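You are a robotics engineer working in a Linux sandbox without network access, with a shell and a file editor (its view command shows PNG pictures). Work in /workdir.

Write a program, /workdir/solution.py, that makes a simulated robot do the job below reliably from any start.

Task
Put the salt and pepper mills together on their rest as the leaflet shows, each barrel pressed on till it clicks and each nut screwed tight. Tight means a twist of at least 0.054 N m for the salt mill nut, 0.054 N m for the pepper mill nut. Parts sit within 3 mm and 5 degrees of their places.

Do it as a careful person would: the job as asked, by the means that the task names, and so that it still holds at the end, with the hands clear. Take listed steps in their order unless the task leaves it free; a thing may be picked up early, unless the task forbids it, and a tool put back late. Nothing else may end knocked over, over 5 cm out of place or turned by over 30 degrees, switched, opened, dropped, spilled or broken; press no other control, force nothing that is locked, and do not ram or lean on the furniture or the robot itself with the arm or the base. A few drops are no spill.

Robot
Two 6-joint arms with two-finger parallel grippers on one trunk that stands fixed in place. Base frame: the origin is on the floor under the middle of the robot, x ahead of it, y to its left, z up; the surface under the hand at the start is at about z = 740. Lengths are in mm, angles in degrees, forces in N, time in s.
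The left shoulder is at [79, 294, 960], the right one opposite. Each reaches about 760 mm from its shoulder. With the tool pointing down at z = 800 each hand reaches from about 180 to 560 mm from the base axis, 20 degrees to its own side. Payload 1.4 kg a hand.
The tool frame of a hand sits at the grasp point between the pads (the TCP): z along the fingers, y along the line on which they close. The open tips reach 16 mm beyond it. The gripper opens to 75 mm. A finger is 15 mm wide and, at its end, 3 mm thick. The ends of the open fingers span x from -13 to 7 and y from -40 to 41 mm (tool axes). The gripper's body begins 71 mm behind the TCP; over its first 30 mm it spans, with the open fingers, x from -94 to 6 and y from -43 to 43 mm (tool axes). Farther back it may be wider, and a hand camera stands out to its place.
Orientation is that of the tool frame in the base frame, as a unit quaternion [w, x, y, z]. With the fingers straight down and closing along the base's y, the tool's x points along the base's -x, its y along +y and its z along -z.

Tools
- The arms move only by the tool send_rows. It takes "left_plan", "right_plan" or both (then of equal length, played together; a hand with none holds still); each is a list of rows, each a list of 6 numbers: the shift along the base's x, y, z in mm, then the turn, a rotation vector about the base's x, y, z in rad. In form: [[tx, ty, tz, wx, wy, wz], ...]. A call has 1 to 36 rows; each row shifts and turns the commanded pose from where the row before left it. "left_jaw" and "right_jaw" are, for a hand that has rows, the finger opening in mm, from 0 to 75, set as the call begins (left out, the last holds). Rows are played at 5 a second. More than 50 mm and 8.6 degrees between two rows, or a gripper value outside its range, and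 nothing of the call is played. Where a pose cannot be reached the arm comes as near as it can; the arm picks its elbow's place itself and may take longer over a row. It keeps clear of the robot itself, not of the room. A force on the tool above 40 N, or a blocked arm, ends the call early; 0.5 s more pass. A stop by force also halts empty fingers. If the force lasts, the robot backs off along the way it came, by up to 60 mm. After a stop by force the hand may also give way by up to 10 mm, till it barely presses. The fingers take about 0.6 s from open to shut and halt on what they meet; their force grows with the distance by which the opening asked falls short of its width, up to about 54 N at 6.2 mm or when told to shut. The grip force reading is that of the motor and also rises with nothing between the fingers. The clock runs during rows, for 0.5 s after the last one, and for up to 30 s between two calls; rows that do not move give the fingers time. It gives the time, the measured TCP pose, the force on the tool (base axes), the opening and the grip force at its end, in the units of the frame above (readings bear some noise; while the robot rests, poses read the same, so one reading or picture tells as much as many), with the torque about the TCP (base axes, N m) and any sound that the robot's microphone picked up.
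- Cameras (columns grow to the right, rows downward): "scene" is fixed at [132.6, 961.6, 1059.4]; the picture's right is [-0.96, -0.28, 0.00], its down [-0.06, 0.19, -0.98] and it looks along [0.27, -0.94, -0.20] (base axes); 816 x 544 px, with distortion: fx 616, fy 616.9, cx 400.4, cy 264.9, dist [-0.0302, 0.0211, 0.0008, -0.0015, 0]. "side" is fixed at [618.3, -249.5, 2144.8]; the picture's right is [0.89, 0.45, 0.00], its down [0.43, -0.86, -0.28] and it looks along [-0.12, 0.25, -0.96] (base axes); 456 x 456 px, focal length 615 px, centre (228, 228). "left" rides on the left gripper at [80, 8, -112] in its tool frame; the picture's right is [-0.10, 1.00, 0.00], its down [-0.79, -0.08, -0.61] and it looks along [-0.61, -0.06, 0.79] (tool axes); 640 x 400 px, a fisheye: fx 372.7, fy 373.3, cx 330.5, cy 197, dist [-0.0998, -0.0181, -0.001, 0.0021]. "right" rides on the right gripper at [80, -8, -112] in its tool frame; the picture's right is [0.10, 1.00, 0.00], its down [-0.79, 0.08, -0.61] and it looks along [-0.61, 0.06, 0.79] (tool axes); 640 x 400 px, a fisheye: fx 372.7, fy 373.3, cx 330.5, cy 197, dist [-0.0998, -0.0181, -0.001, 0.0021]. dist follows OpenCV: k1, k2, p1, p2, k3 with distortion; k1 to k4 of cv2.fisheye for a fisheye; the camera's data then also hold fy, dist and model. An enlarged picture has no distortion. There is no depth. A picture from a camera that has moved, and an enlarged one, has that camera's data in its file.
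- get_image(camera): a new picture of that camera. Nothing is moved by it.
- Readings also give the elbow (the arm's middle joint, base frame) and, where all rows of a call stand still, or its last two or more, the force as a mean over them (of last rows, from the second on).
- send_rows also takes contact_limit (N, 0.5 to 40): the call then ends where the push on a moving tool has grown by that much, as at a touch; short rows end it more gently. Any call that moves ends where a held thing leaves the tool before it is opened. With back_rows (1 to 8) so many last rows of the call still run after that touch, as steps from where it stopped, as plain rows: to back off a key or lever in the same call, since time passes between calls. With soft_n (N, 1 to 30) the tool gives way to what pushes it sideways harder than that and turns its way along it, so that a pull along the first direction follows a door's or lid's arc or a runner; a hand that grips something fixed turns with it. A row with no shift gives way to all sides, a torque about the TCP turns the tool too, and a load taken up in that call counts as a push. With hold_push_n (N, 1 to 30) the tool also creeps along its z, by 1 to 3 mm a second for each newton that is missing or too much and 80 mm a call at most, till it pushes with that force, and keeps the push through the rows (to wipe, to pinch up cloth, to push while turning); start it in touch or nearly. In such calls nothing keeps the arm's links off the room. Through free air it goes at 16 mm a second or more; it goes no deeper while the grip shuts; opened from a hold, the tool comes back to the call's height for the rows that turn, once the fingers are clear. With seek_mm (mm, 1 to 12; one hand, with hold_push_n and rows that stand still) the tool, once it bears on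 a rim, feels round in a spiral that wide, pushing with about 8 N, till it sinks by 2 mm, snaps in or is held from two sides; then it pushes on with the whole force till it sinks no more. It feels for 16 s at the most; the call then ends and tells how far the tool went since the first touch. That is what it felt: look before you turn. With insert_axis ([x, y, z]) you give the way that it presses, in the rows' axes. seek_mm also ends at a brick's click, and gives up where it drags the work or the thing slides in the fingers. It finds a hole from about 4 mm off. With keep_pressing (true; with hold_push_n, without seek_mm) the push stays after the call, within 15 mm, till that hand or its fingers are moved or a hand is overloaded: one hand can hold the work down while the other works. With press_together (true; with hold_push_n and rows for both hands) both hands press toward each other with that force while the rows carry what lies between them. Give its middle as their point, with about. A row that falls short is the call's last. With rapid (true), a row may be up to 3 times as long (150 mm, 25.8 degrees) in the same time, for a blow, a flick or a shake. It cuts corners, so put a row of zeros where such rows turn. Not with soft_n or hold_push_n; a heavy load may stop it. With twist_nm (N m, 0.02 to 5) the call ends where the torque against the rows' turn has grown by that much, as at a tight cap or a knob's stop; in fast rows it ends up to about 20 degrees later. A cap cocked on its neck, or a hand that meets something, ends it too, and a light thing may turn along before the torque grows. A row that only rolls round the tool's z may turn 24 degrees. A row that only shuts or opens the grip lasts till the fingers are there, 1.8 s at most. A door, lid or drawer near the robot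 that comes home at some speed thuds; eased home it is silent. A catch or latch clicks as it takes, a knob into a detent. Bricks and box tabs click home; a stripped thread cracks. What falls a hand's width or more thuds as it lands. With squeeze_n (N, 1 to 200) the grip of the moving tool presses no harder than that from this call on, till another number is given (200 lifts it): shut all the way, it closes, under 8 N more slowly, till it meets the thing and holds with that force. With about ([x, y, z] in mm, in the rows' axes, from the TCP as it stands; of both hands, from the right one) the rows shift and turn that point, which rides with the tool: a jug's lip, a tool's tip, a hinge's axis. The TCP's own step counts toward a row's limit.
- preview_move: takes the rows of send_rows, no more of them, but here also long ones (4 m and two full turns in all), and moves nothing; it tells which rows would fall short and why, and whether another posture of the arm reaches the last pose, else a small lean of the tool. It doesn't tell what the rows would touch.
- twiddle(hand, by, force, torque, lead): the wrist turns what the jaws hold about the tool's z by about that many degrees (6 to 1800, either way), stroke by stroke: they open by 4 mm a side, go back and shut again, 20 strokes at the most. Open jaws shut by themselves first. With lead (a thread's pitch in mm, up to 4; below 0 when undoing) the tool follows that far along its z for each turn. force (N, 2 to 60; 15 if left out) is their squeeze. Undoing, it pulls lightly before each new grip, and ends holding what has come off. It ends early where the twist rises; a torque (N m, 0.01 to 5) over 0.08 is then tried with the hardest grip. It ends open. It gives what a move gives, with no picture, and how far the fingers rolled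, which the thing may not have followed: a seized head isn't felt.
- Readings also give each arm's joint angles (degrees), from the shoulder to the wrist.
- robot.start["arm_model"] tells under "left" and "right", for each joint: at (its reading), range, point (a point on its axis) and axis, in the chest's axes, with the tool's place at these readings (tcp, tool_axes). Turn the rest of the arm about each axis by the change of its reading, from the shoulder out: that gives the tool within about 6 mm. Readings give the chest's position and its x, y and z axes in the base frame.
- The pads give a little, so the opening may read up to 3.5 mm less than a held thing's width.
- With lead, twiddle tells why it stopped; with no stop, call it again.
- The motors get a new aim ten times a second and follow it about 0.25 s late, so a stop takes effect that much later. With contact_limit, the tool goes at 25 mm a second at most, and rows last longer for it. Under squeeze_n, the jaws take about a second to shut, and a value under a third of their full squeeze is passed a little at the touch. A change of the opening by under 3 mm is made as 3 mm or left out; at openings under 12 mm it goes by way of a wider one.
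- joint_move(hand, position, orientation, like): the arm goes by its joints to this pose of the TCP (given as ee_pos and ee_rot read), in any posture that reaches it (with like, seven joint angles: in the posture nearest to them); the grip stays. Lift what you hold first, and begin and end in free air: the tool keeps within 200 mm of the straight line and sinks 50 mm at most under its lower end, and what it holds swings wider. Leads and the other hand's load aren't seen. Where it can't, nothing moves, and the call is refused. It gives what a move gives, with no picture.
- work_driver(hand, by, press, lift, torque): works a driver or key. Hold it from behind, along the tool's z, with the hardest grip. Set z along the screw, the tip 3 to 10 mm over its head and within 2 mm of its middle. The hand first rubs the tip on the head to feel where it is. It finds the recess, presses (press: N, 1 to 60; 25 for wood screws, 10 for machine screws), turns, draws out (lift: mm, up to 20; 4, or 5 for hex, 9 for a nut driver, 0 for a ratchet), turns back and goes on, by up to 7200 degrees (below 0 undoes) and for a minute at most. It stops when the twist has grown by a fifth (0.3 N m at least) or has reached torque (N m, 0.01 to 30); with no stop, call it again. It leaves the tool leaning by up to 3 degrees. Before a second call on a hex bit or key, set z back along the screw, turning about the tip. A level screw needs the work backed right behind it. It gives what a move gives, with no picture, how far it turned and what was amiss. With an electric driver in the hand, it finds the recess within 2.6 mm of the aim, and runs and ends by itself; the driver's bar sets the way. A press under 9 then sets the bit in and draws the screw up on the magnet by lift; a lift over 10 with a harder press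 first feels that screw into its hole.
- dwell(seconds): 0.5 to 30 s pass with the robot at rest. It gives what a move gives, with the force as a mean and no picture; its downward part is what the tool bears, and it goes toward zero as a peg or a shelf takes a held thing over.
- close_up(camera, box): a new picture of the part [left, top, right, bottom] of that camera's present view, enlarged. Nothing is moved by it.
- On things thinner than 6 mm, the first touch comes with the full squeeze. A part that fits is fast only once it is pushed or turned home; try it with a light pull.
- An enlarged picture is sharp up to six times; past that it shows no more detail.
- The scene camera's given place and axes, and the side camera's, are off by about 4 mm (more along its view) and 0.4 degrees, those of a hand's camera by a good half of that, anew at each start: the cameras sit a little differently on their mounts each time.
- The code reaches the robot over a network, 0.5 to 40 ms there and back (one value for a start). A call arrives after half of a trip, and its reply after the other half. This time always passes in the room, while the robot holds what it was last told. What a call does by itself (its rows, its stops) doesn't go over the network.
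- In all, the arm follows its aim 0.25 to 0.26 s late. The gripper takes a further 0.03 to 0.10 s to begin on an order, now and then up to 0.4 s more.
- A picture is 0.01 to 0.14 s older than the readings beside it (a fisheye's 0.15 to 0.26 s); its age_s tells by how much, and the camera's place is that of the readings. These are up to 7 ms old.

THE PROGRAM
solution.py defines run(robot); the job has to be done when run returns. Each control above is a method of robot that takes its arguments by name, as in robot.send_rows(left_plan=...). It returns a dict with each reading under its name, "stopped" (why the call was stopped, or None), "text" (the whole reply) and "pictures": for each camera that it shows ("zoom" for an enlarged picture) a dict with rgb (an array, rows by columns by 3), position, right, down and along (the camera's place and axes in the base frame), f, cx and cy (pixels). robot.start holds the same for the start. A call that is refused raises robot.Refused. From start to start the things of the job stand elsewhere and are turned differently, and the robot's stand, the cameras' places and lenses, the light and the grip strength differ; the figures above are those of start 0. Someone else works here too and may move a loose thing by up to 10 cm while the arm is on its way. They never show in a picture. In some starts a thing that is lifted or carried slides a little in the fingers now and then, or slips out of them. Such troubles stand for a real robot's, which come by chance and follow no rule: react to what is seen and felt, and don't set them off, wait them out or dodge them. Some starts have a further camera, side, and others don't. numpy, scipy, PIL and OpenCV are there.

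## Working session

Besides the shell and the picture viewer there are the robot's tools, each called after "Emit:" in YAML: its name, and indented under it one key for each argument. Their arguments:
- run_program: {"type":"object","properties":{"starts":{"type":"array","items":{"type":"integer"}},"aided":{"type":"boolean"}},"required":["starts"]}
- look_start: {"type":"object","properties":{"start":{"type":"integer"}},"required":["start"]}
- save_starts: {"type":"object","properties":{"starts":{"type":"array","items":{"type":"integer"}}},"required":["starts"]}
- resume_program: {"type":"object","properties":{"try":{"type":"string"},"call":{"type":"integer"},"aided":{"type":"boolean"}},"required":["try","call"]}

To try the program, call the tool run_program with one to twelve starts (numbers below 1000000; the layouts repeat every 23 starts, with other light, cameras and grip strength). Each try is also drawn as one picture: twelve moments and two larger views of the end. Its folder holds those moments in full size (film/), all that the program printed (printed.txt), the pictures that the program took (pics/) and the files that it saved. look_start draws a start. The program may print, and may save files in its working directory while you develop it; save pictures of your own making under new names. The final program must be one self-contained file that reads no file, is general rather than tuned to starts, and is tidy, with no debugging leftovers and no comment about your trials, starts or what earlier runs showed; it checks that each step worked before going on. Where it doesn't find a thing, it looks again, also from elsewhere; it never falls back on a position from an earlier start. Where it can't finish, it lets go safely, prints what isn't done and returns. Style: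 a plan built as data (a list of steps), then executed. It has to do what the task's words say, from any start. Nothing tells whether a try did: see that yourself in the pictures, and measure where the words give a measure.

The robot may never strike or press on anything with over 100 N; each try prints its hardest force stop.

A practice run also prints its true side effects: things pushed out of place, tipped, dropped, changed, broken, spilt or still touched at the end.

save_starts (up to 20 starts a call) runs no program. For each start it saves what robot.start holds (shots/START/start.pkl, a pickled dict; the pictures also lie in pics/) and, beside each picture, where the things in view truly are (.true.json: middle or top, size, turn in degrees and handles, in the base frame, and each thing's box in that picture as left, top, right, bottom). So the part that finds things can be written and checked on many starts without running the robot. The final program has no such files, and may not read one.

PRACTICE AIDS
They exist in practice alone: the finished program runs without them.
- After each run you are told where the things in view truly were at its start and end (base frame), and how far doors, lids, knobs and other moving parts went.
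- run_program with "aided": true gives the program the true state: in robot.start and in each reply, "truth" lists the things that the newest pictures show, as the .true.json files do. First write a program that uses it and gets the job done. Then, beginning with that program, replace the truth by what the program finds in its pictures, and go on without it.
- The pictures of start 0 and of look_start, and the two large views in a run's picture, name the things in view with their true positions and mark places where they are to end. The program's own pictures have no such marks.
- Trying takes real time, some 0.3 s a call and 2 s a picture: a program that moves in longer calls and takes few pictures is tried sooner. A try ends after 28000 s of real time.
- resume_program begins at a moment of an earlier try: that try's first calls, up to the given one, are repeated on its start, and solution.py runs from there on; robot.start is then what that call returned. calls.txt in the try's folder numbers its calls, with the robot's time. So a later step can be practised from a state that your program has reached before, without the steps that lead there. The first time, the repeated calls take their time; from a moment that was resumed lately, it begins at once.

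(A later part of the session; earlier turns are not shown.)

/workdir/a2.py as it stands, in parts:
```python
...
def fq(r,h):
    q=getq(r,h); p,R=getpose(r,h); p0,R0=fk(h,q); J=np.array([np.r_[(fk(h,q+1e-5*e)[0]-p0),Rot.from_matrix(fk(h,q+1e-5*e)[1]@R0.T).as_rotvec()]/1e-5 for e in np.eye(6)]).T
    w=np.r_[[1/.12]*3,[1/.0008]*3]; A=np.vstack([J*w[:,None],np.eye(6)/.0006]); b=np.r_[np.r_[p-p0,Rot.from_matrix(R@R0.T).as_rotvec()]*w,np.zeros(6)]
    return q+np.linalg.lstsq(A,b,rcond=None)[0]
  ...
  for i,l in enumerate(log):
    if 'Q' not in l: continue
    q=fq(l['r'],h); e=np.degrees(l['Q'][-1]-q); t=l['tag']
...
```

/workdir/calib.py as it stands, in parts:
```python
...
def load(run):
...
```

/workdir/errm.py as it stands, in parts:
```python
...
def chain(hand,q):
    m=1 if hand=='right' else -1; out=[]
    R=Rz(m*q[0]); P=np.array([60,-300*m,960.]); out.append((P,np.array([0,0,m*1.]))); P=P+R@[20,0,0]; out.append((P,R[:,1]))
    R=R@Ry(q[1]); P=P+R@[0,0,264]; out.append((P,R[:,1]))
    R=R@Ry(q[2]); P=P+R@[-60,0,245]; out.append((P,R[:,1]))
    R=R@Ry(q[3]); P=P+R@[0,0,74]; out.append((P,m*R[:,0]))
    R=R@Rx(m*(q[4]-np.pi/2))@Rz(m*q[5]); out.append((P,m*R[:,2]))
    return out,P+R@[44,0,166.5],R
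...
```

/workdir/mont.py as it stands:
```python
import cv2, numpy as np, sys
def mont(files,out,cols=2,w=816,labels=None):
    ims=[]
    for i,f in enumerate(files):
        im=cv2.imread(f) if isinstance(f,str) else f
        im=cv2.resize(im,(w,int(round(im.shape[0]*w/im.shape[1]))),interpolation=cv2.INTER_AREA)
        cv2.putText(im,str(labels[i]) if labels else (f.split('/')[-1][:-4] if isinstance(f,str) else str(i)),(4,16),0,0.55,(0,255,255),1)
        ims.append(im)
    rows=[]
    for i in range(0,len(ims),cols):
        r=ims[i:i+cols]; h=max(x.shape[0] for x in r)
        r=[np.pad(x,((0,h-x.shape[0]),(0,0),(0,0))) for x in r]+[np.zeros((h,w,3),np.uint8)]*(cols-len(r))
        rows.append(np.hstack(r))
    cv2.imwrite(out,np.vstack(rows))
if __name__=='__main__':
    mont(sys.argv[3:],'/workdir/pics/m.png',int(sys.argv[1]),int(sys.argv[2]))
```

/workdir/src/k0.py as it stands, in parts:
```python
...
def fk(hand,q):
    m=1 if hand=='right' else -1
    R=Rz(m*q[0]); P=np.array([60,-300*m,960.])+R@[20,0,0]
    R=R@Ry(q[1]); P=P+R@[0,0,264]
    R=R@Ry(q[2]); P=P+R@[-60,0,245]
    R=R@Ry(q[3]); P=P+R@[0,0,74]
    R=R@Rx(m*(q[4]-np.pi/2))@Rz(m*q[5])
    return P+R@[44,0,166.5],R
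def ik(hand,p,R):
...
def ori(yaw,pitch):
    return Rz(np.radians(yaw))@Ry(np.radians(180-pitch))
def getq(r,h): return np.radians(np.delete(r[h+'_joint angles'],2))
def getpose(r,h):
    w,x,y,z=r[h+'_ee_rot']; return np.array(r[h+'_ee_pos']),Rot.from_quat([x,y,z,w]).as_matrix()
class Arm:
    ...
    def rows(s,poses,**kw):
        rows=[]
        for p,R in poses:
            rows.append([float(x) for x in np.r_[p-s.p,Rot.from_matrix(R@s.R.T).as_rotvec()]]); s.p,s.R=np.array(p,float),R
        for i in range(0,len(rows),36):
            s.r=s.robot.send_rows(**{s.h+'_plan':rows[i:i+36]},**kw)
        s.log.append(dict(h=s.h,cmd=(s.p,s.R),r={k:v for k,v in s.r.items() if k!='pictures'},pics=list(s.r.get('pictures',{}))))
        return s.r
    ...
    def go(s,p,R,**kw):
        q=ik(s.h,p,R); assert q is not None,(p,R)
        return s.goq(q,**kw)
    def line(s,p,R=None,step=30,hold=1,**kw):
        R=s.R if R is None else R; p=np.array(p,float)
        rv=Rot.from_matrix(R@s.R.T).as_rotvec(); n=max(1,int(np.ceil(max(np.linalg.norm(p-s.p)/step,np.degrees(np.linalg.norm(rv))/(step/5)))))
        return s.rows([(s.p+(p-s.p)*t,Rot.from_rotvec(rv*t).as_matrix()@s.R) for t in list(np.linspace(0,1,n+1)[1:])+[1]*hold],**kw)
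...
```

```bash
cd /workdir && sed -i "s/if 'Q' not in l: continue/if 'Q' not in l or i<2: continue/" a2.py && python3 a2.py runs/012_start0
```

```text
step1.1
    0 + [0.03 0.09 0.13 0.24] - [-0.44 -0.35 -0.19 -0.16 -0.14 -0.12]
    1 + [-0.    0.1   0.38  0.4 ] - [-0.48 -0.4  -0.38 -0.38 -0.32 -0.29]
    2 + [0.13 0.15 0.44 0.58] - [-0.47 -0.36 -0.28 -0.18 -0.15  0.03]
    3 + [0.19 0.21 0.29 0.4 ] - [-0.8  -0.41 -0.39 -0.21 -0.08 -0.03]
    4 + [-0.03  0.11  0.19  0.28  0.29  0.31] - [-0.5  -0.28 -0.28 -0.1 ]
    5 + [0.21 0.27 0.33 0.42] - [-0.51 -0.28 -0.26 -0.2  -0.09 -0.  ]
step1.5
    0 + [-0.14 -0.03  0.11  0.18] - [-0.48 -0.28 -0.25 -0.22 -0.17 -0.12]
    1 + [0.14 0.19 0.19 0.4  0.47 0.48 0.49] - [-0.91 -0.3  -0.12]
    2 + [-0.16  0.11  0.11  0.15  0.24] - [-0.39 -0.37 -0.34  0.13  0.28]
    3 + [-0.27  0.2   0.44] - [-0.69 -0.54 -0.31 -0.17 -0.    0.09  0.11]
    4 + [0.1  0.11 0.12 0.19] - [-0.49 -0.4  -0.4  -0.32 -0.24 -0.09]
    5 + [-0.2  -0.02 -0.01  0.18  0.2   0.2 ] - [-0.51 -0.41 -0.37 -0.28]
step2.2
    0 + [-0.03 -0.    0.07  0.07  0.1 ] - [-0.29 -0.19 -0.18 -0.08  0.02]
    1 + [-0.13  0.23  0.31  0.57] - [-0.62 -0.6  -0.58 -0.43 -0.21 -0.15]
    2 + [-0.24 -0.01  0.03  0.12  0.14  0.54] - [-0.59 -0.28 -0.17  0.14]
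    3 + [0.12 0.2  0.31 0.32 0.4  0.4  0.4 ] - [-0.28  0.09  0.18]
    4 + [0.03 0.04 0.1  0.1  0.3  0.31] - [-0.21 -0.12 -0.09  0.11]
    5 + [0.02 0.2  0.22 0.32] - [-0.39 -0.38 -0.3  -0.28 -0.27 -0.23]
step0.8
    0 + [0.1  0.14 0.17 0.2  0.22 0.24] - [-0.3  -0.16 -0.05]
    1 + [0.22 0.25 0.27 0.58] - [-0.59 -0.5  -0.48 -0.38 -0.29]
    2 + [0.25 0.3  0.42 0.53] - [-0.83 -0.51 -0.45 -0.09 -0.03]
    3 + [-0.39  0.06  0.29  0.38  0.56] - [-0.68 -0.32  0.19  0.21]
    4 + [-0.    0.12  0.31  0.33  0.51] - [-0.3  -0.15  0.02  0.09]
    5 + [-0.03  0.    0.01  0.1   0.11  0.14] - [-0.19 -0.19 -0.12]
dith1
   mean [-0.04 -0.05 -0.13  0.17  0.05 -0.03] sd [0.1  0.15 0.19 0.15 0.16 0.13] pos [ 0.06 -0.47  0.76] [0.62 0.61 0.79]
dith2
   mean [ 0.03 -0.02 -0.24  0.12  0.01 -0.  ] sd [0.14 0.11 0.21 0.18 0.17 0.16] pos [0.7  0.31 1.44] [0.56 0.81 0.94]
ramp
   mean [ 0.11  0.38 -0.05  0.34  0.16  0.14] sd [0.19 0.15 0.25 0.24 0.2  0.15] pos [-0.98  0.39 -3.37] [0.57 1.05 1.01]
creep
[[ 0.23  0.34 -0.29  0.51  0.32  0.35 -0.48  1.09 -1.78]
 [ 0.29  0.46 -0.54  0.76  0.38  0.47 -0.31  1.37 -1.66]
 [ 0.19  0.44 -0.45  0.73  0.41  0.48 -0.54  0.54 -2.04]
 [ 0.22  0.2  -0.21  0.18  0.41  0.18  0.33  0.61 -0.51]
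 [ 0.26  0.19 -0.36  0.13  0.42  0.27  1.29  1.18  0.61]
 [ 0.28  0.25 -0.29  0.11  0.41  0.23  0.95  1.25 -0.16]
 [ 0.29  0.25 -0.26  0.34  0.51  0.3  -0.09  1.02 -0.93]
 [ 0.35  0.14 -0.17  0.2   0.59  0.42 -0.04  1.29 -0.4 ]
 [ 0.4   0.2  -0.1   0.27  0.65  0.47 -0.68  1.46 -1.47]
 [ 0.33 -0.05  0.02  0.22  0.39  0.21 -0.93  1.32 -0.33]
 [ 0.34  0.09  0.01  0.31  0.42  0.2  -1.38  1.28 -1.4 ]
 [ 0.27  0.14  0.05  0.36  0.37  0.28 -1.74  0.95 -2.16]
 [ 0.34  0.2   0.03  0.42  0.43  0.34 -1.9   1.31 -2.61]
 [ 0.24  0.24 -0.    0.48  0.43  0.38 -1.76  0.66 -2.87]
 [ 0.31  0.14 -0.22  0.02  0.48  0.48  0.98  1.52  0.38]
 [ 0.27  0.19 -0.23  0.27  0.52  0.51  0.02  0.98 -0.48]
 [ 0.12  0.07 -0.19  0.22  0.1   0.21  0.15  0.93  0.17]
 [ 0.22  0.17 -0.18  0.3   0.23  0.28 -0.32  1.29 -0.87]
 [ 0.04  0.21 -0.11  0.37  0.16  0.29 -0.79 -0.06 -1.72]
 [ 0.12  0.28 -0.37  0.43  0.26  0.38  0.24  0.59 -0.66]
 [ 0.15  0.21 -0.52  0.49  0.35  0.52  0.76  0.64  0.8 ]
 [ 0.22  0.28 -0.47  0.54  0.39  0.48  0.28  0.98 -0.24]
 [ 0.13  0.34 -0.39  0.4   0.04  0.22  0.3   1.13 -0.88]
 [ 0.45  0.22 -0.34  0.36  0.43  0.27  0.12  2.37 -0.21]]
[ 300. -300.  835.] ['clock: 182.3', 'right_ee_pos: [315.3, -297.5, 846.3]', 'right_ee_rot: [0.379, -0.003, 0.925, 0.005]', 'right_force: [1.1, 1.1, 0.9]', 'right_moment: [0.01, 0.03, -0.05]', 'right_opening: 0.0', 'right_grip_force: 41.5', 'right_joint angles: [0.2, -22.3, 0.0, 164.3, -6.6, 89.5, 0.0]', 'right_elbow: [-19.8, -299.9, 1203.9]', "right hand out of reach, approached as far as the arm can: row 8 (row 8: the arm would meet the robot's body; short by 18.0 mm and 0.0 degrees)", "right joints allow a turn about the tool's z of: [100.0, -100.0]"]
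[ 300. -300.  775.] ['clock: 183.0', 'right_ee_pos: [315.3, -297.5, 846.3]', 'right_ee_rot: [0.379, -0.003, 0.925, 0.005]', 'right_force: [0.9, 0.1, 0.1]', 'right_moment: [-0.03, 0.03, -0.02]', 'right_opening: 0.0', 'right_grip_force: 40.7', 'right_joint angles: [0.3, -22.3, 0.0, 164.3, -6.6, 89.6, 0.1]', 'right_elbow: [-19.8, -299.9, 1203.9]', "right hand out of reach, approached as far as the arm can: row 1 (row 1: the arm would meet the robot's body; short by 30.0 mm and 0.0 degrees)", "right joints allow a turn about the tool's z of: [100.0, -100.0]"]
[ 300. -300.  765.] ['clock: 183.7', 'right_ee_pos: [315.3, -297.5, 846.3]', 'right_ee_rot: [0.379, -0.003, 0.925, 0.005]', 'right_force: [-0.1, 0.3, 0.3]', 'right_moment: [0.0, 0.01, 0.0]', 'right_opening: 0.0', 'right_grip_force: 40.8', 'right_joint angles: [0.3, -22.3, 0.0, 164.3, -6.6, 89.6, 0.1]', 'right_elbow: [-19.8, -299.9, 1203.9]', "right hand out of reach, approached as far as the arm can: row 1 (row 1: the arm would meet the robot's body; short by 10.0 mm and 0.0 degrees)", "right joints allow a turn about the tool's z of: [100.0, -100.0]"]
[ 300. -300.  755.] ['clock: 184.4', 'right_ee_pos: [315.3, -297.5, 846.3]', 'right_ee_rot: [0.379, -0.003, 0.925, 0.005]', 'right_force: [0.8, 0.6, 0.1]', 'right_moment: [-0.02, 0.02, 0.01]', 'right_opening: 0.0', 'right_grip_force: 40.8', 'right_joint angles: [0.3, -22.3, 0.0, 164.3, -6.6, 89.6, 0.1]', 'right_elbow: [-19.8, -299.9, 1203.9]', "right hand out of reach, approached as far as the arm can: row 1 (row 1: the arm would meet the robot's body; short by 11.0 mm and 0.0 degrees)", "right joints allow a turn about the tool's z of: [100.0, -100.0]"]
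[ 300. -300.  750.] ['clock: 185.2', 'right_ee_pos: [315.2, -297.5, 846.3]', 'right_ee_rot: [0.379, -0.003, 0.925, 0.005]', 'right_force: [0.2, -0.3, -0.1]', 'right_moment: [-0.04, 0.0, 0.02]', 'right_opening: 0.0', 'right_grip_force: 40.7', 'right_joint angles: [0.3, -22.3, 0.0, 164.3, -6.6, 89.6, 0.1]', 'right_elbow: [-19.8, -299.9, 1203.9]', "right hand out of reach, approached as far as the arm can: row 1 (row 1: the arm would meet the robot's body; short by 5.0 mm and 0.0 degrees)", "right joints allow a turn about the tool's z of: [100.0, -100.0]"]
```

```bash
cd /workdir && cat > a3.py <<'E'
import sys; sys.argv=['','runs/012_start0']
from a2 import *
for l in log:
    if l.get('tag')=='creep':
        r=l['r']; p,R=getpose(r,h); print(np.degrees(l['Q'][-1]),np.degrees(getq(r,h)),p,np.round(fk(h,getq(r,h))[0]-p,1),r['right_ee_rot'],r['right_elbow'])
E
python3 a3.py
```

```text
[  6.45   8.69 109.7   17.1   90.93   2.01] [  6.2   8.4 110.   16.6  90.6   1.7] [ 499.  -252.7  956.7] [ 0.  -0.  -0.4] [0.383, -0.035, 0.923, 0.021] [117.9, -293.9, 1220.9]
[  6.51   8.75 109.76  17.16  90.99   2.07] [  6.2   8.3 110.3  16.4  90.6   1.6] [ 498.3 -252.7  955.6] [ 0.1 -0.2 -0.1] [0.382, -0.035, 0.923, 0.021] [117.9, -293.9, 1220.9]
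[  6.57   8.81 109.82  17.22  91.05   2.13] [  6.4   8.4 110.3  16.5  90.6   1.6] [ 498.  -251.6  955. ] [-0.1  0.2 -0.5] [0.381, -0.035, 0.924, 0.021] [118.1, -292.9, 1221.1]
[  6.63   8.87 109.88  17.28  91.11   2.19] [  6.4   8.7 110.1  17.1  90.7   2. ] [ 496.6 -251.4  952.5] [ 0.  -0.1 -0.3] [0.375, -0.033, 0.926, 0.022] [119.9, -292.9, 1221.2]
[  6.69   8.93 109.94  17.34  91.17   2.25] [  6.4   8.8 110.3  17.2  90.8   2. ] [ 495.1 -251.7  950.4] [ 0.3 -0.3 -0.5] [0.372, -0.034, 0.927, 0.022] [119.9, -292.9, 1221.2]
[  6.75   8.99 110.    17.4   91.23   2.31] [  6.5   8.8 110.3  17.3  90.8   2.1] [ 494.9 -251.5  950.2] [ 0.   0.3 -0.5] [0.372, -0.033, 0.928, 0.021] [119.9, -292.9, 1221.2]
[  6.81   9.05 110.06  17.46  91.29   2.37] [  6.5   8.8 110.3  17.1  90.8   2.1] [ 495.4 -251.   950. ] [ 0.2 -0.1  0.1] [0.372, -0.034, 0.928, 0.022] [119.9, -292.9, 1221.2]
[  6.87   9.11 110.12  17.52  91.35   2.43] [  6.5   9.  110.3  17.3  90.8   2. ] [ 494.8 -251.   948.5] [ 0.1 -0.2 -0.3] [0.369, -0.034, 0.929, 0.022] [120.9, -293.1, 1221.0]
[  6.93   9.17 110.18  17.58  91.41   2.49] [  6.5   9.  110.3  17.3  90.8   2. ] [ 494.9 -250.9  948.6] [-0.  -0.3 -0.4] [0.369, -0.034, 0.929, 0.022] [120.9, -293.1, 1221.0]
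[  6.99   9.23 110.24  17.64  91.47   2.55] [  6.6   9.3 110.2  17.4  91.1   2.3] [ 494.6 -250.5  946.5] [ 0.3 -0.6 -0. ] [0.367, -0.031, 0.93, 0.02] [122.0, -293.0, 1220.9]
[  7.05   9.29 110.3   17.7   91.53   2.61] [  6.7   9.2 110.3  17.4  91.1   2.4] [ 494.5 -250.2  946.6] [-0.1 -0.1 -0.1] [0.367, -0.031, 0.93, 0.02] [122.0, -293.0, 1220.9]
[  7.11   9.35 110.36  17.76  91.59   2.67] [  6.8   9.2 110.3  17.4  91.2   2.4] [ 494.3 -249.6  946.4] [ 0.  -0.3  0.1] [0.367, -0.032, 0.93, 0.019] [122.0, -293.0, 1220.9]
[  7.17   9.41 110.42  17.82  91.65   2.73] [  6.8   9.2 110.4  17.4  91.2   2.4] [ 493.9 -249.7  945.9] [-0.  -0.2 -0. ] [0.366, -0.032, 0.93, 0.019] [122.0, -293.0, 1220.9]
[  7.23   9.47 110.48  17.88  91.71   2.79] [  7.    9.3 110.5  17.4  91.3   2.4] [ 493.2 -248.8  945.2] [ 0.   0.  -0.7] [0.365, -0.033, 0.93, 0.02] [122.1, -292.0, 1220.9]
[  7.29   9.53 110.54  17.94  91.77   2.85] [  7.    9.4 110.7  17.9  91.3   2.4] [ 489.9 -249.4  941. ] [0.5 0.3 0.4] [0.358, -0.034, 0.933, 0.019] [123.0, -291.8, 1220.0]
[  7.35   9.59 110.6   18.    91.83   2.91] [  7.1   9.4 110.8  17.7  91.3   2.4] [ 490.3 -248.6  940.9] [0.3 0.3 0.3] [0.358, -0.034, 0.933, 0.019] [123.0, -291.8, 1220.0]
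[  7.41   9.65 110.66  18.06  91.89   2.97] [  7.3   9.6 110.8  17.8  91.8   2.8] [ 489.6 -248.3  939.3] [0.5 0.3 0.2] [0.356, -0.032, 0.934, 0.017] [124.1, -292.0, 1220.2]
[  7.47   9.71 110.72  18.12  91.95   3.03] [  7.3   9.6 110.9  17.8  91.7   2.8] [ 489.5 -248.4  939.4] [ 0.1  0.6 -0.5] [0.356, -0.032, 0.934, 0.017] [123.0, -292.1, 1220.1]
[  7.53   9.77 110.78  18.18  92.01   3.09] [  7.5   9.6 110.9  17.8  91.8   2.8] [ 489.4 -246.8  939.3] [ 0.   0.2 -0.4] [0.356, -0.032, 0.934, 0.016] [123.0, -292.1, 1220.1]
[  7.59   9.83 110.84  18.24  92.07   3.15] [  7.5   9.6 111.2  17.8  91.8   2.8] [ 487.8 -247.2  937.3] [ 0.2  0.4 -0.4] [0.354, -0.033, 0.935, 0.017] [123.0, -292.1, 1220.1]
[  7.65   9.89 110.9   18.3   92.13   3.21] [  7.5   9.7 111.4  17.8  91.8   2.7] [ 486.7 -247.   934.9] [0.3 0.  0. ] [0.351, -0.034, 0.936, 0.017] [124.0, -292.0, 1220.2]
[  7.71   9.95 110.96  18.36  92.19   3.27] [  7.5   9.7 111.4  17.8  91.8   2.8] [ 486.6 -247.1  935. ] [ 0.4  0.2 -0.1] [0.351, -0.033, 0.936, 0.017] [124.0, -292.0, 1220.2]
[  7.77  10.01 111.02  18.42  92.25   3.33] [  7.7   9.7 111.4  18.   92.2   3.1] [ 486.  -247.   934.7] [ 0.2  0.6 -0.2] [0.349, -0.03, 0.936, 0.015] [124.2, -290.9, 1220.1]
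[  7.83  10.07 111.08  18.48  92.31   3.39] [  7.4   9.9 111.4  18.1  91.9   3.1] [ 485.6 -248.   933.1] [ 0.3  0.1 -0.2] [0.347, -0.029, 0.937, 0.017] [124.9, -292.1, 1219.9]
```

```bash
cd /workdir && cat > e7.py <<'E'
def run(robot):
    log=[]
    try: run2(robot,log)
    finally: pickle.dump(log,open('log.pkl','wb'))
def run2(robot,log):
    h='right'; A=Arm(robot,h,log); d=np.radians
    A.go([430,-330,900],ori(0,30),right_jaw=0)
    for th,yaw,p in ((40,0,[450,-340,765]),(10,0,[450,-340,770]),(30,60,[450,-340,765])):
        A.go(np.array(p)+[0,0,60],ori(yaw,th)); A.line(p)
        for dz in (10,15,20,25,30,40,50,60,75,60,30,0):
            A.line(np.array(p)-[0,0,dz],hold=3,step=10); log[-1].update(tag='press%d'%th)
            if A.r['stopped']: print(th,dz,A.r['stopped']); A.p,A.R=getpose(A.r,h); break
        A.line(np.array(p)+[0,0,60])
    p=np.array([450,-340,765.])
    for th in (40,10):
        A.go(p+[0,0,60],ori(0,th)); A.line(p); A.line(p-[0,0,30],step=2,contact_limit=2); log[-1].update(tag='contact'); print(A.r['stopped']); A.p,A.R=getpose(A.r,h)
        A.rows([(A.p,A.R)]*10,hold_push_n=15,insert_axis=[0,0,-1]); log[-1].update(tag='push'); A.p,A.R=getpose(A.r,h)
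        A.line(A.p+[0,0,60]); log[-1].update(tag='after')
E
cat src/k0.py e7.py > solution.py
```

```text
(no output)
```

Emit:
run_program:
  starts: [0]

```text
start 0: the program ran to its end; ended at 71 s after 48 calls; force stops 2, the hardest at 49 N; side effects: none; picture: runs/013_start0/film.png
truly, at the start (base frame, mm): mill rest middle [354.0, 15.0, 750.0], turned -165.0 degrees; salt mill foot middle [583.0, -258.0, 754.0], turned -120.0 degrees; salt mill shaft middle [590.0, -157.0, 828.0], turned -90.0 degrees; salt burr ring middle [470.0, 184.0, 751.0], turned 86.0 degrees; spacer sleeve middle [567.0, -7.0, 751.0], turned 97.0 degrees; guide collar middle [751.0, -186.0, 749.0], turned 84.0 degrees; salt mill head middle [519.0, 86.0, 758.0], turned 162.0 degrees; pepper mill foot middle [566.0, 411.0, 754.0], turned -169.0 degrees; pepper mill shaft middle [589.0, -93.0, 828.0], turned -65.0 degrees; pepper burr ring middle [722.0, -90.0, 751.0], turned 174.0 degrees; spacer sleeve middle [620.0, 149.0, 751.0], turned -43.0 degrees; guide collar middle [600.0, 79.0, 749.0], turned -129.0 degrees; pepper mill head middle [248.0, 246.0, 758.0], turned 40.0 degrees; salt mill barrel middle [510.0, 293.0, 766.0], turned -31.0 degrees; salt mill nut middle [377.0, -98.0, 749.0], turned -57.0 degrees; pepper mill barrel middle [457.0, -206.0, 766.0], turned -91.0 degrees
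truly, at the end (base frame, mm): mill rest middle [354.0, 15.0, 750.0], turned -165.0 degrees; salt mill foot middle [583.0, -258.0, 754.0], turned -120.0 degrees; salt mill shaft middle [590.0, -157.0, 828.0], turned -90.0 degrees; salt burr ring middle [470.0, 184.0, 751.0], turned 86.0 degrees; spacer sleeve middle [567.0, -7.0, 751.0], turned 97.0 degrees; guide collar middle [751.0, -186.0, 749.0], turned 84.0 degrees; salt mill head middle [519.0, 86.0, 758.0], turned 162.0 degrees; pepper mill foot middle [566.0, 411.0, 754.0], turned -169.0 degrees; pepper mill shaft middle [589.0, -93.0, 828.0], turned -65.0 degrees; pepper burr ring middle [722.0, -90.0, 751.0], turned 174.0 degrees; spacer sleeve middle [620.0, 149.0, 751.0], turned -43.0 degrees; guide collar middle [600.0, 79.0, 749.0], turned -129.0 degrees; pepper mill head middle [248.0, 246.0, 758.0], turned 40.0 degrees; salt mill barrel middle [510.0, 293.0, 766.0], turned -31.0 degrees; salt mill nut middle [377.0, -98.0, 749.0], turned -57.0 degrees; pepper mill barrel middle [457.0, -206.0, 766.0], turned -91.0 degrees
40 50 stopped in row 2 (right hand): the force on the tool passed its limit at 49 N (the readings are from after the stop); the commanded pose is now the measured one
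30 75 stopped in row 3 (right hand): the force on the tool passed its limit at 43 N (the readings are from after the stop); the commanded pose is now the measured one
stopped in row 7 (right hand): the force on the tool changed by as much as was asked; the commanded pose now lies on the row's line, as far along as the tool got
stopped in row 2 (right hand): the force on the tool changed by as much as was asked; the commanded pose now lies on the row's line, as far along as the tool got
```

```bash
cd /workdir && cat > a3.py <<'E'
import sys; sys.argv=['','runs/013_start0']
from a2 import *
from errm import chain
for l in log:
    r=l['r']; p,R=getpose(r,h); q=fq(r,h); qc=ik(h,*l['cmd']); J,_,_=chain(h,q); F=np.array(r.get(h+'_mean force',r[h+'_force'])); M=np.array(r[h+'_moment'])
    print(l.get('tag','-'),l['cmd'][0][2],p,'F',F,M,'e',np.degrees(qc-q),'tau',np.array([a@(np.cross((p-o)/1000,F)+M) for o,a in J]))
    if l.get('tag') in('push','contact'): print([x for x in r['text'].split('\n') if not x.startswith(('left','chest','right_'))])
E
python3 a3.py
```

```text
- 900.0000000000001 [ 430.5 -329.8  900.9] F [ 0.1  0.6 -0.4] [0.01 0.03 0.02] e [-0.1  -0.51  1.02 -1.12 -0.23 -0.21] tau [ 0.25  0.17  0.14  0.05 -0.12  0.01]
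- 824.9999999999998 [ 450.5 -339.8  828.5] F [ 0.4  0.3 -0.2] [ 0.    0.01 -0.02] e [-0.11  0.48  0.39 -0.84 -0.24 -0.07] tau [ 0.11  0.04 -0.07 -0.04 -0.04  0.03]
- 765.0 [ 450.8 -339.8  768.1] F [ 0.5 -0.6 -0.3] [ 0.   -0.04 -0.01] e [-0.12  0.57  0.15 -0.59 -0.23 -0.07] tau [-0.22 -0.04 -0.21 -0.12  0.1  -0.02]
press40 755.0 [ 449.8 -339.7  757. ] F [-0.09  0.04  0.31] [ 0.01 -0.02 -0.03] e [-0.12  0.42  0.16 -0.76 -0.21 -0.03] tau [-0.02 -0.11 -0.05 -0.04  0.    0.03]
press40 750.0 [ 450.4 -340.1  752.2] F [-0.19  0.02  1.06] [-0.03  0.02 -0.01] e [-0.09  0.42  0.2  -0.7  -0.21 -0.02] tau [-0.01 -0.34 -0.15 -0.07  0.02 -0.01]
press40 745.0 [ 450.5 -339.9  749.7] F [-3.51  0.01  5.8 ] [0.01 0.03 0.  ] e [-0.11  0.97  0.17 -1.14 -0.2  -0.03] tau [-0.14 -1.4   0.18  0.08  0.01  0.01]
press40 740.0 [ 450.5 -339.6  749.3] F [-6.72  0.22 10.92] [0.01 0.08 0.02] e [-0.14  2.02 -0.06 -1.75 -0.2  -0.11] tau [-0.16 -2.58  0.43  0.18 -0.02 -0.  ]
press40 735.0 [ 450.9 -339.4  749. ] F [-11.46   0.63  17.97] [ 0.03  0.08 -0.01] e [-0.19  3.07 -0.17 -2.58 -0.22 -0.13] tau [-0.22 -4.2   0.85  0.33 -0.06  0.05]
press40 725.0 [ 451.  -339.5  748.1] F [-20.86   0.85  31.87] [0.03 0.12 0.01] e [-0.01  5.19 -0.36 -4.44  0.17 -0.11] tau [-0.48 -7.35  1.73  0.66 -0.09  0.05]
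press40 715.0 [ 451.4 -340.8  749.2] F [-3.4  0.   4.4] [ 0.02 -0.04  0.04] e [ 0.42  7.67 -1.34 -5.04  0.78 -0.04] tau [-0.1  -0.97  0.4   0.12 -0.03 -0.02]
- 825.0 [ 445.2 -339.2  818.2] F [0.8 0.1 0. ] [-0.01  0.02  0.07] e [-0.13 -0.59 -0.86  0.67 -0.25  0.  ] tau [ 0.14 -0.09 -0.29 -0.15 -0.06 -0.06]
- 829.9999999999999 [ 448.5 -340.8  829.1] F [-2.7 -0.1  0. ] [ 0.02 -0.02  0.02] e [ 0.14 -0.02 -0.2  -0.03  0.02  0.14] tau [-0.13  0.33  0.92  0.64  0.04 -0.02]
- 770.0 [ 449.6 -340.2  770.2] F [ 0.3 -0.5  0.5] [0.   0.   0.01] e [ 0.03 -0.11  0.27 -0.44  0.02  0.14] tau [-0.17 -0.25 -0.24 -0.08  0.08 -0.03]
press10 760.0 [ 450.1 -340.3  759.8] F [-0.28 -0.14  0.38] [ 0.03 -0.01 -0.02] e [ 0.04 -0.24  0.36 -0.37  0.01  0.14] tau [-0.09 -0.1   0.02  0.06  0.    0.02]
press10 755.0 [ 450.4 -339.9  755.6] F [-0.11 -0.04  0.23] [0.05 0.   0.04] e [-0.03 -0.18  0.49 -0.55  0.01  0.12] tau [ 0.02 -0.06  0.    0.03 -0.05 -0.03]
press10 750.0 [ 450.7 -339.8  754.7] F [-0.66 -0.17  4.15] [-0.01  0.03 -0.01] e [-0.04  0.4   0.59 -1.17  0.01  0.11] tau [-0.1  -1.39 -0.53  0.19  0.06  0.  ]
press10 745.0 [ 450.7 -339.8  754.4] F [-1.81  0.2   6.46] [-0.02  0.02 -0.02] e [-0.05  1.03  0.78 -2.02  0.01  0.15] tau [-0.01 -2.02 -0.51  0.48  0.03  0.03]
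press10 740.0 [ 450.8 -339.9  754.2] F [-2.99  0.61  8.51] [ 0.02  0.02 -0.03] e [-0.03  1.69  0.9  -2.77  0.01  0.12] tau [ 0.09 -2.53 -0.42  0.78 -0.05  0.06]
press10 730.0 [ 450.9 -340.   754. ] F [-4.82  0.15 14.95] [0.03 0.06 0.02] e [-0.04  3.05  1.17 -4.46 -0.05  0.11] tau [-0.11 -4.52 -0.92  1.28  0.05 -0.01]
press10 720.0 [ 450.9 -339.8  753.6] F [-6.14  0.25 19.31] [0.   0.07 0.02] e [-0.08  4.37  1.46 -6.23 -0.06  0.14] tau [-0.13 -5.87 -1.23  1.63  0.09 -0.01]
press10 710.0 [ 451.  -340.1  753. ] F [-7.64  0.82 25.61] [0.02 0.07 0.03] e [-0.04  5.57  1.95 -8.25 -0.07  0.12] tau [ 0.04 -7.89 -1.8   2.07  0.02  0.01]
press10 695.0 [ 449.7 -340.1  750. ] F [-8.5   0.52 33.1 ] [-0.01  0.14  0.01] e [ -0.04   7.16   2.38 -11.07  -0.1    0.12] tau [ -0.13 -10.38  -2.72   2.49   0.14   0.01]
press10 710.0 [ 451.  -340.2  753.1] F [-3.91  0.6  25.29] [0.   0.17 0.02] e [-0.04  5.29  2.47 -8.88 -0.09  0.12] tau [ 0.1  -8.45 -3.12  1.29  0.02  0.01]
press10 740.0 [ 450.7 -339.8  754.4] F [-0.35 -0.17  9.91] [0.01 0.06 0.  ] e [-0.09  1.71  0.92 -2.84 -0.1   0.08] tau [-0.08 -3.56 -1.74  0.17  0.05 -0.01]
press10 770.0 [ 446.  -340.   765.3] F [ 0.    0.16 -0.5 ] [ 0.02 -0.01  0.04] e [-0.01 -0.77  0.05 -0.37 -0.09  0.13] tau [ 0.1   0.18  0.1  -0.01 -0.05 -0.03]
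- 830.0 [ 446.3 -340.1  825. ] F [-0.6  0.4  0.1] [ 0.   -0.01  0.  ] e [ 0.03 -0.53 -0.42  0.04 -0.07  0.14] tau [ 0.13  0.04  0.19  0.15 -0.06  0.02]
- 824.9999999999999 [ 448.7 -339.2  820.4] F [ 0.6 -0.5  0.2] [ 0.    0.01 -0.01] e [-0.33 -0.46 -0.34  0.59 -0.62 -0.49] tau [-0.18 -0.16 -0.29 -0.16  0.06 -0.02]
- 765.0 [ 449.4 -340.   764.7] F [-0.5  0.2 -0.1] [ 0.02  0.   -0.01] e [-0.23  0.29 -0.58  0.7  -0.6  -0.39] tau [ 0.05  0.14  0.24  0.13 -0.03  0.04]
press30 755.0 [ 449.9 -339.7  755. ] F [-0.23 -0.05  0.41] [-0.01  0.    0.  ] e [-0.28  0.28 -0.48  0.67 -0.61 -0.39] tau [-0.03 -0.11  0.    0.04  0.01  0.  ]
press30 750.0 [ 450.1 -340.   752.6] F [-1.19 -0.14  3.61] [-0.01  0.03 -0.02] e [-0.23  0.66 -0.39  0.19 -0.55 -0.3 ] tau [-0.12 -1.07 -0.25  0.2  -0.07  0.07]
press30 745.0 [ 450.2 -340.   752.4] F [-1.81 -0.4   6.56] [-0.02 -0.01  0.02] e [-0.23  1.41 -0.3  -0.62 -0.55 -0.31] tau [-0.21 -2.09 -0.68  0.2  -0.14  0.03]
press30 740.0 [ 450.3 -339.7  752.1] F [-3.84 -0.94  9.13] [0.01 0.04 0.02] e [-0.24  2.16 -0.19 -1.47 -0.5  -0.44] tau [-0.5  -2.6  -0.38  0.63 -0.12  0.12]
press30 735.0 [ 450.4 -339.   752. ] F [-4.88 -0.58 11.59] [0.02 0.02 0.07] e [-0.03  2.8  -0.07 -2.27  0.26 -0.4 ] tau [-0.35 -3.3  -0.45  0.81 -0.3   0.12]
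press30 725.0 [ 450.5 -339.   751.3] F [-7.23 -1.77 17.92] [0.01 0.07 0.05] e [ 0.44  4.15  0.05 -3.77  1.34 -0.81] tau [-0.92 -5.16 -0.85  1.16 -0.35  0.23]
press30 715.0 [ 450.8 -339.2  750.8] F [-10.95  -2.58  25.34] [0.02 0.08 0.11] e [ 0.57  5.49  0.53 -5.82  1.57 -1.48] tau [-1.33 -7.17 -0.91  1.82 -0.49  0.32]
press30 705.0 [ 450.5 -339.8  749.9] F [-12.78  -3.97  31.18] [0.01 0.05 0.07] e [ 1.1   6.82  0.61 -7.49  2.59 -1.61] tau [-1.99 -9.04 -1.49  2.01 -0.56  0.39]
press30 690.0 [ 443.4 -336.6  752.8] F [-1.  -0.3  3.2] [0.05 0.03 0.02] e [  1.64   9.49   0.92 -12.68   4.28  -2.48] tau [-0.13 -0.93 -0.21  0.21 -0.14  0.05]
- 825.0 [ 453.3 -340.5  816.4] F [ 0.4 -0.1 -0.7] [ 0.05 -0.01 -0.01] e [-0.31 -0.7  -1.09  2.91 -0.59  0.35] tau [-0.03  0.2   0.01 -0.08 -0.01 -0.  ]
- 824.9999999999998 [ 455.  -343.1  816.9] F [ 0.5 -0.9  0.5] [-0.03  0.02 -0.02] e [-0.54 -2.63  1.86 -0.25 -1.8   1.36] tau [-0.35 -0.26 -0.37 -0.17  0.18 -0.04]
- 765.0 [ 456.8 -341.7  761.4] F [ 0.  -0.5  0.6] [-0.01  0.02  0.01] e [-0.78 -1.7   2.15 -0.92 -1.85  1.1 ] tau [-0.19 -0.22 -0.16 -0.06  0.08 -0.04]
contact 735.0 [ 456.7 -342.   750.3] F [-0.3 -0.5  0.5] [0.   0.   0.01] e [-0.71  2.7   2.15 -5.36 -1.84  1.07] tau [-0.2  -0.14 -0.02 -0.01  0.08 -0.03]
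['clock: 59.8', "right joints allow a turn about the tool's z of: [130.0, -110.0]", 'stops so far: 2, the hardest at 49 N', "stopped in row 7 (right hand): the force on the tool changed by as much as was asked; the commanded pose now lies on the row's line, as far along as the tool got"]
push 750.3 [ 456.7 -342.8  749.3] F [-9.66  0.65 15.19] [0.05 0.09 0.07] e [ 0.14 -0.27 -0.65  1.64  0.09  0.11] tau [-0.09 -3.62  0.66  0.31 -0.05 -0.02]
['clock: 62.3', "right joints allow a turn about the tool's z of: [130.0, -110.0]", 'stops so far: 2, the hardest at 49 N']
after 809.3 [ 455.1 -342.4  793.6] F [-0.3 -0.6 -0.5] [ 0.02 -0.02  0.  ] e [ 0.01 -2.84 -0.53  2.7   0.06 -0.02] tau [-0.25  0.21  0.21  0.09  0.09 -0.01]
- 825.0000000000001 [ 447.4 -340.7  813.2] F [-0.5  1.3  0.2] [-0.01 -0.01  0.  ] e [ 0.17 -1.03 -1.3   1.93  0.11  0.15] tau [ 0.48  0.01  0.17  0.14 -0.2   0.06]
- 765.0 [ 448.8 -341.   755.1] F [-0.3 -0.1  0.1] [ 0.02  0.04 -0.01] e [ 0.19 -1.39 -0.29  1.37  0.1   0.05] tau [-0.06  0.06  0.14  0.11  0.01  0.01]
contact 735.0 [ 448.9 -340.5  755.2] F [ 0.1 -0.5  0. ] [0.02 0.01 0.  ] e [ 0.14  2.79  0.58 -3.65  0.12  0.03] tau [-0.19 -0.02 -0.05 -0.02  0.06 -0.02]
['clock: 67.6', "right joints allow a turn about the tool's z of: [130.0, -110.0]", 'stops so far: 2, the hardest at 49 N', "stopped in row 2 (right hand): the force on the tool changed by as much as was asked; the commanded pose now lies on the row's line, as far along as the tool got"]
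push 755.2 [ 448.9 -341.   753.8] F [-3.55  0.3  11.44] [-0.02  0.06  0.02] e [ 0.03 -0.49  0.48 -0.35 -0.07  0.03] tau [-0.01 -3.45 -0.72  0.98  0.05 -0.01]
['clock: 70.1', "right joints allow a turn about the tool's z of: [130.0, -110.0]", 'stops so far: 2, the hardest at 49 N']
after 813.8 [ 443.6 -340.1  784.4] F [-0.4 -0.6 -0.9] [ 0.04 -0.01  0.  ] e [-0.06 -3.05 -2.53  4.6  -0.03 -0.04] tau [-0.25  0.38  0.31  0.07  0.06 -0.02]
```

```bash
cd /workdir
python3 - <<'E'
import pickle
D=pickle.load(open('runs/008_start2/log.pkl','rb')); print([ (i,s['tag']) for i,s in enumerate(D[1])]); print(D[1][0].keys())
D=pickle.load(open('runs/006_start1/log.pkl','rb')); print([ (i,s['tag']) for i,s in enumerate(D[1])])
E
```

```text
[(0, 'guide collar_open'), (1, 'guide collar_open_z'), (2, 'guide collar_held'), (3, 'guide collar_held_z'), (4, 'guide collar_o52'), (5, 'guide collar_o52_z'), (6, 'guide collar_under'), (7, 'guide collar_under_z'), (8, 'pepper burr ring_open'), (9, 'pepper burr ring_open_z'), (10, 'pepper burr ring_held'), (11, 'pepper burr ring_held_z'), (12, 'pepper burr ring_o52'), (13, 'pepper burr ring_o52_z'), (14, 'pepper burr ring_under'), (15, 'pepper burr ring_under_z'), (16, 'salt mill head_open'), (17, 'salt mill head_open_z'), (18, 'salt mill head_held'), (19, 'salt mill head_held_z'), (20, 'salt mill head_o52'), (21, 'salt mill head_o52_z'), (22, 'salt mill head_under'), (23, 'salt mill head_under_z'), (24, 'salt mill nut_open'), (25, 'salt mill nut_open_z'), (26, 'salt mill nut_held'), (27, 'salt mill nut_held_z'), (28, 'salt mill nut_o52'), (29, 'salt mill nut_o52_z'), (30, 'salt mill nut_under'), (31, 'salt mill nut_under_z'), (32, 'spacer sleeve_open'), (33, 'spacer sleeve_open_z'), (34, 'spacer sleeve_held'), (35, 'spacer sleeve_held_z'), (36,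 'spacer sleeve_o52'), (37, 'spacer sleeve_o52_z'), (38, 'spacer sleeve_under'), (39, 'spacer sleeve_under_z'), (40, 'salt mill shaft_open'), (41, 'salt mill shaft_open_z'), (42, 'salt mill shaft_held'), (43, 'salt mill shaft_held_z'), (44, 'salt mill shaft_o52'), (45, 'salt mill shaft_o52_z'), (46, 'salt mill shaft_top'), (47, 'salt mill shaft_top_z'), (48, 'pepper mill foot_open'), (49, 'pepper mill foot_open_z'), (50, 'pepper mill foot_held'), (51, 'pepper mill foot_held_z'), (52, 'pepper mill foot_o52'), (53, 'pepper mill foot_o52_z'), (54, 'pepper mill foot_under'), (55, 'pepper mill foot_under_z'), (56, 'salt mill barrel_open'), (57, 'salt mill barrel_open_z'), (58, 'salt mill barrel_held'), (59, 'salt mill barrel_held_z'), (60, 'salt mill barrel_o52'), (61, 'salt mill barrel_o52_z'), (62, 'salt mill barrel_under'), (63, 'salt mill barrel_under_z')]
dict_keys(['tag', 'h', 'r', 'pic'])
[(0, 'pepper mill foot_-25'), (1, 'pepper mill foot_-25_z'), (2, 'pepper mill foot_20'), (3, 'pepper mill foot_20_z'), (4, 'salt burr ring_-15'), (5, 'salt burr ring_-15_z'), (6, 'salt burr ring_20'), (7, 'salt burr ring_20_z'), (8, 'pepper mill head_-15'), (9, 'pepper mill head_-15_z'), (10, 'pepper mill head_20'), (11, 'pepper mill head_20_z'), (12, 'salt mill head_-5'), (13, 'salt mill head_-5_z'), (14, 'salt mill head_20'), (15, 'salt mill head_20_z'), (16, 'salt mill barrel_20'), (17, 'salt mill barrel_20_z'), (18, 'guide collar_-15'), (19, 'guide collar_-15_z'), (20, 'guide collar_20'), (21, 'guide collar_20_z'), (22, 'spacer sleeve_-15'), (23, 'spacer sleeve_-15_z'), (24, 'spacer sleeve_20'), (25, 'spacer sleeve_20_z'), (26, 'mill rest_5'), (27, 'mill rest_5_z'), (28, 'mill rest_20'), (29, 'mill rest_20_z'), (30, 'salt mill foot_-25'), (31, 'salt mill foot_-25_z'), (32, 'salt mill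 foot_20'), (33, 'salt mill foot_20_z'), (34, 'pepper burr ring_-15'), (35, 'pepper burr ring_-15_z'), (36, 'pepper burr ring_20'), (37, 'pepper burr ring_20_z'), (38, 'mill rest_5'), (39, 'mill rest_5_z'), (40, 'mill rest_20'), (41, 'mill rest_20_z'), (42, 'pepper mill barrel_5'), (43, 'pepper mill barrel_5_z'), (44, 'pepper mill barrel_20'), (45, 'pepper mill barrel_20_z')]
```

```bash
cd /workdir && python3 - <<'E'
import pickle,numpy as np
from mont import mont
D=pickle.load(open('runs/008_start2/log.pkl','rb'))[1]; E=pickle.load(open('runs/006_start1/log.pkl','rb'))[1]
g=lambda s:(255*(s['pic']['rgb'][...,::-1]/255.)**.7).astype(np.uint8)
L=[D[i] for i in (3,11,27,35,43,51,59,45,47,55,15,31)]+[E[i] for i in (1,31,5,35,13,9)]
mont([g(s) for s in L],'pics/m.png',6,330,[s['tag'] for s in L])
L=[D[i] for i in (2,4,6,44,46,60)]
mont([g(s) for s in L],'pics/m1.png',3,640,[s['tag'] for s in L])
E
```

```text
(no output)
```

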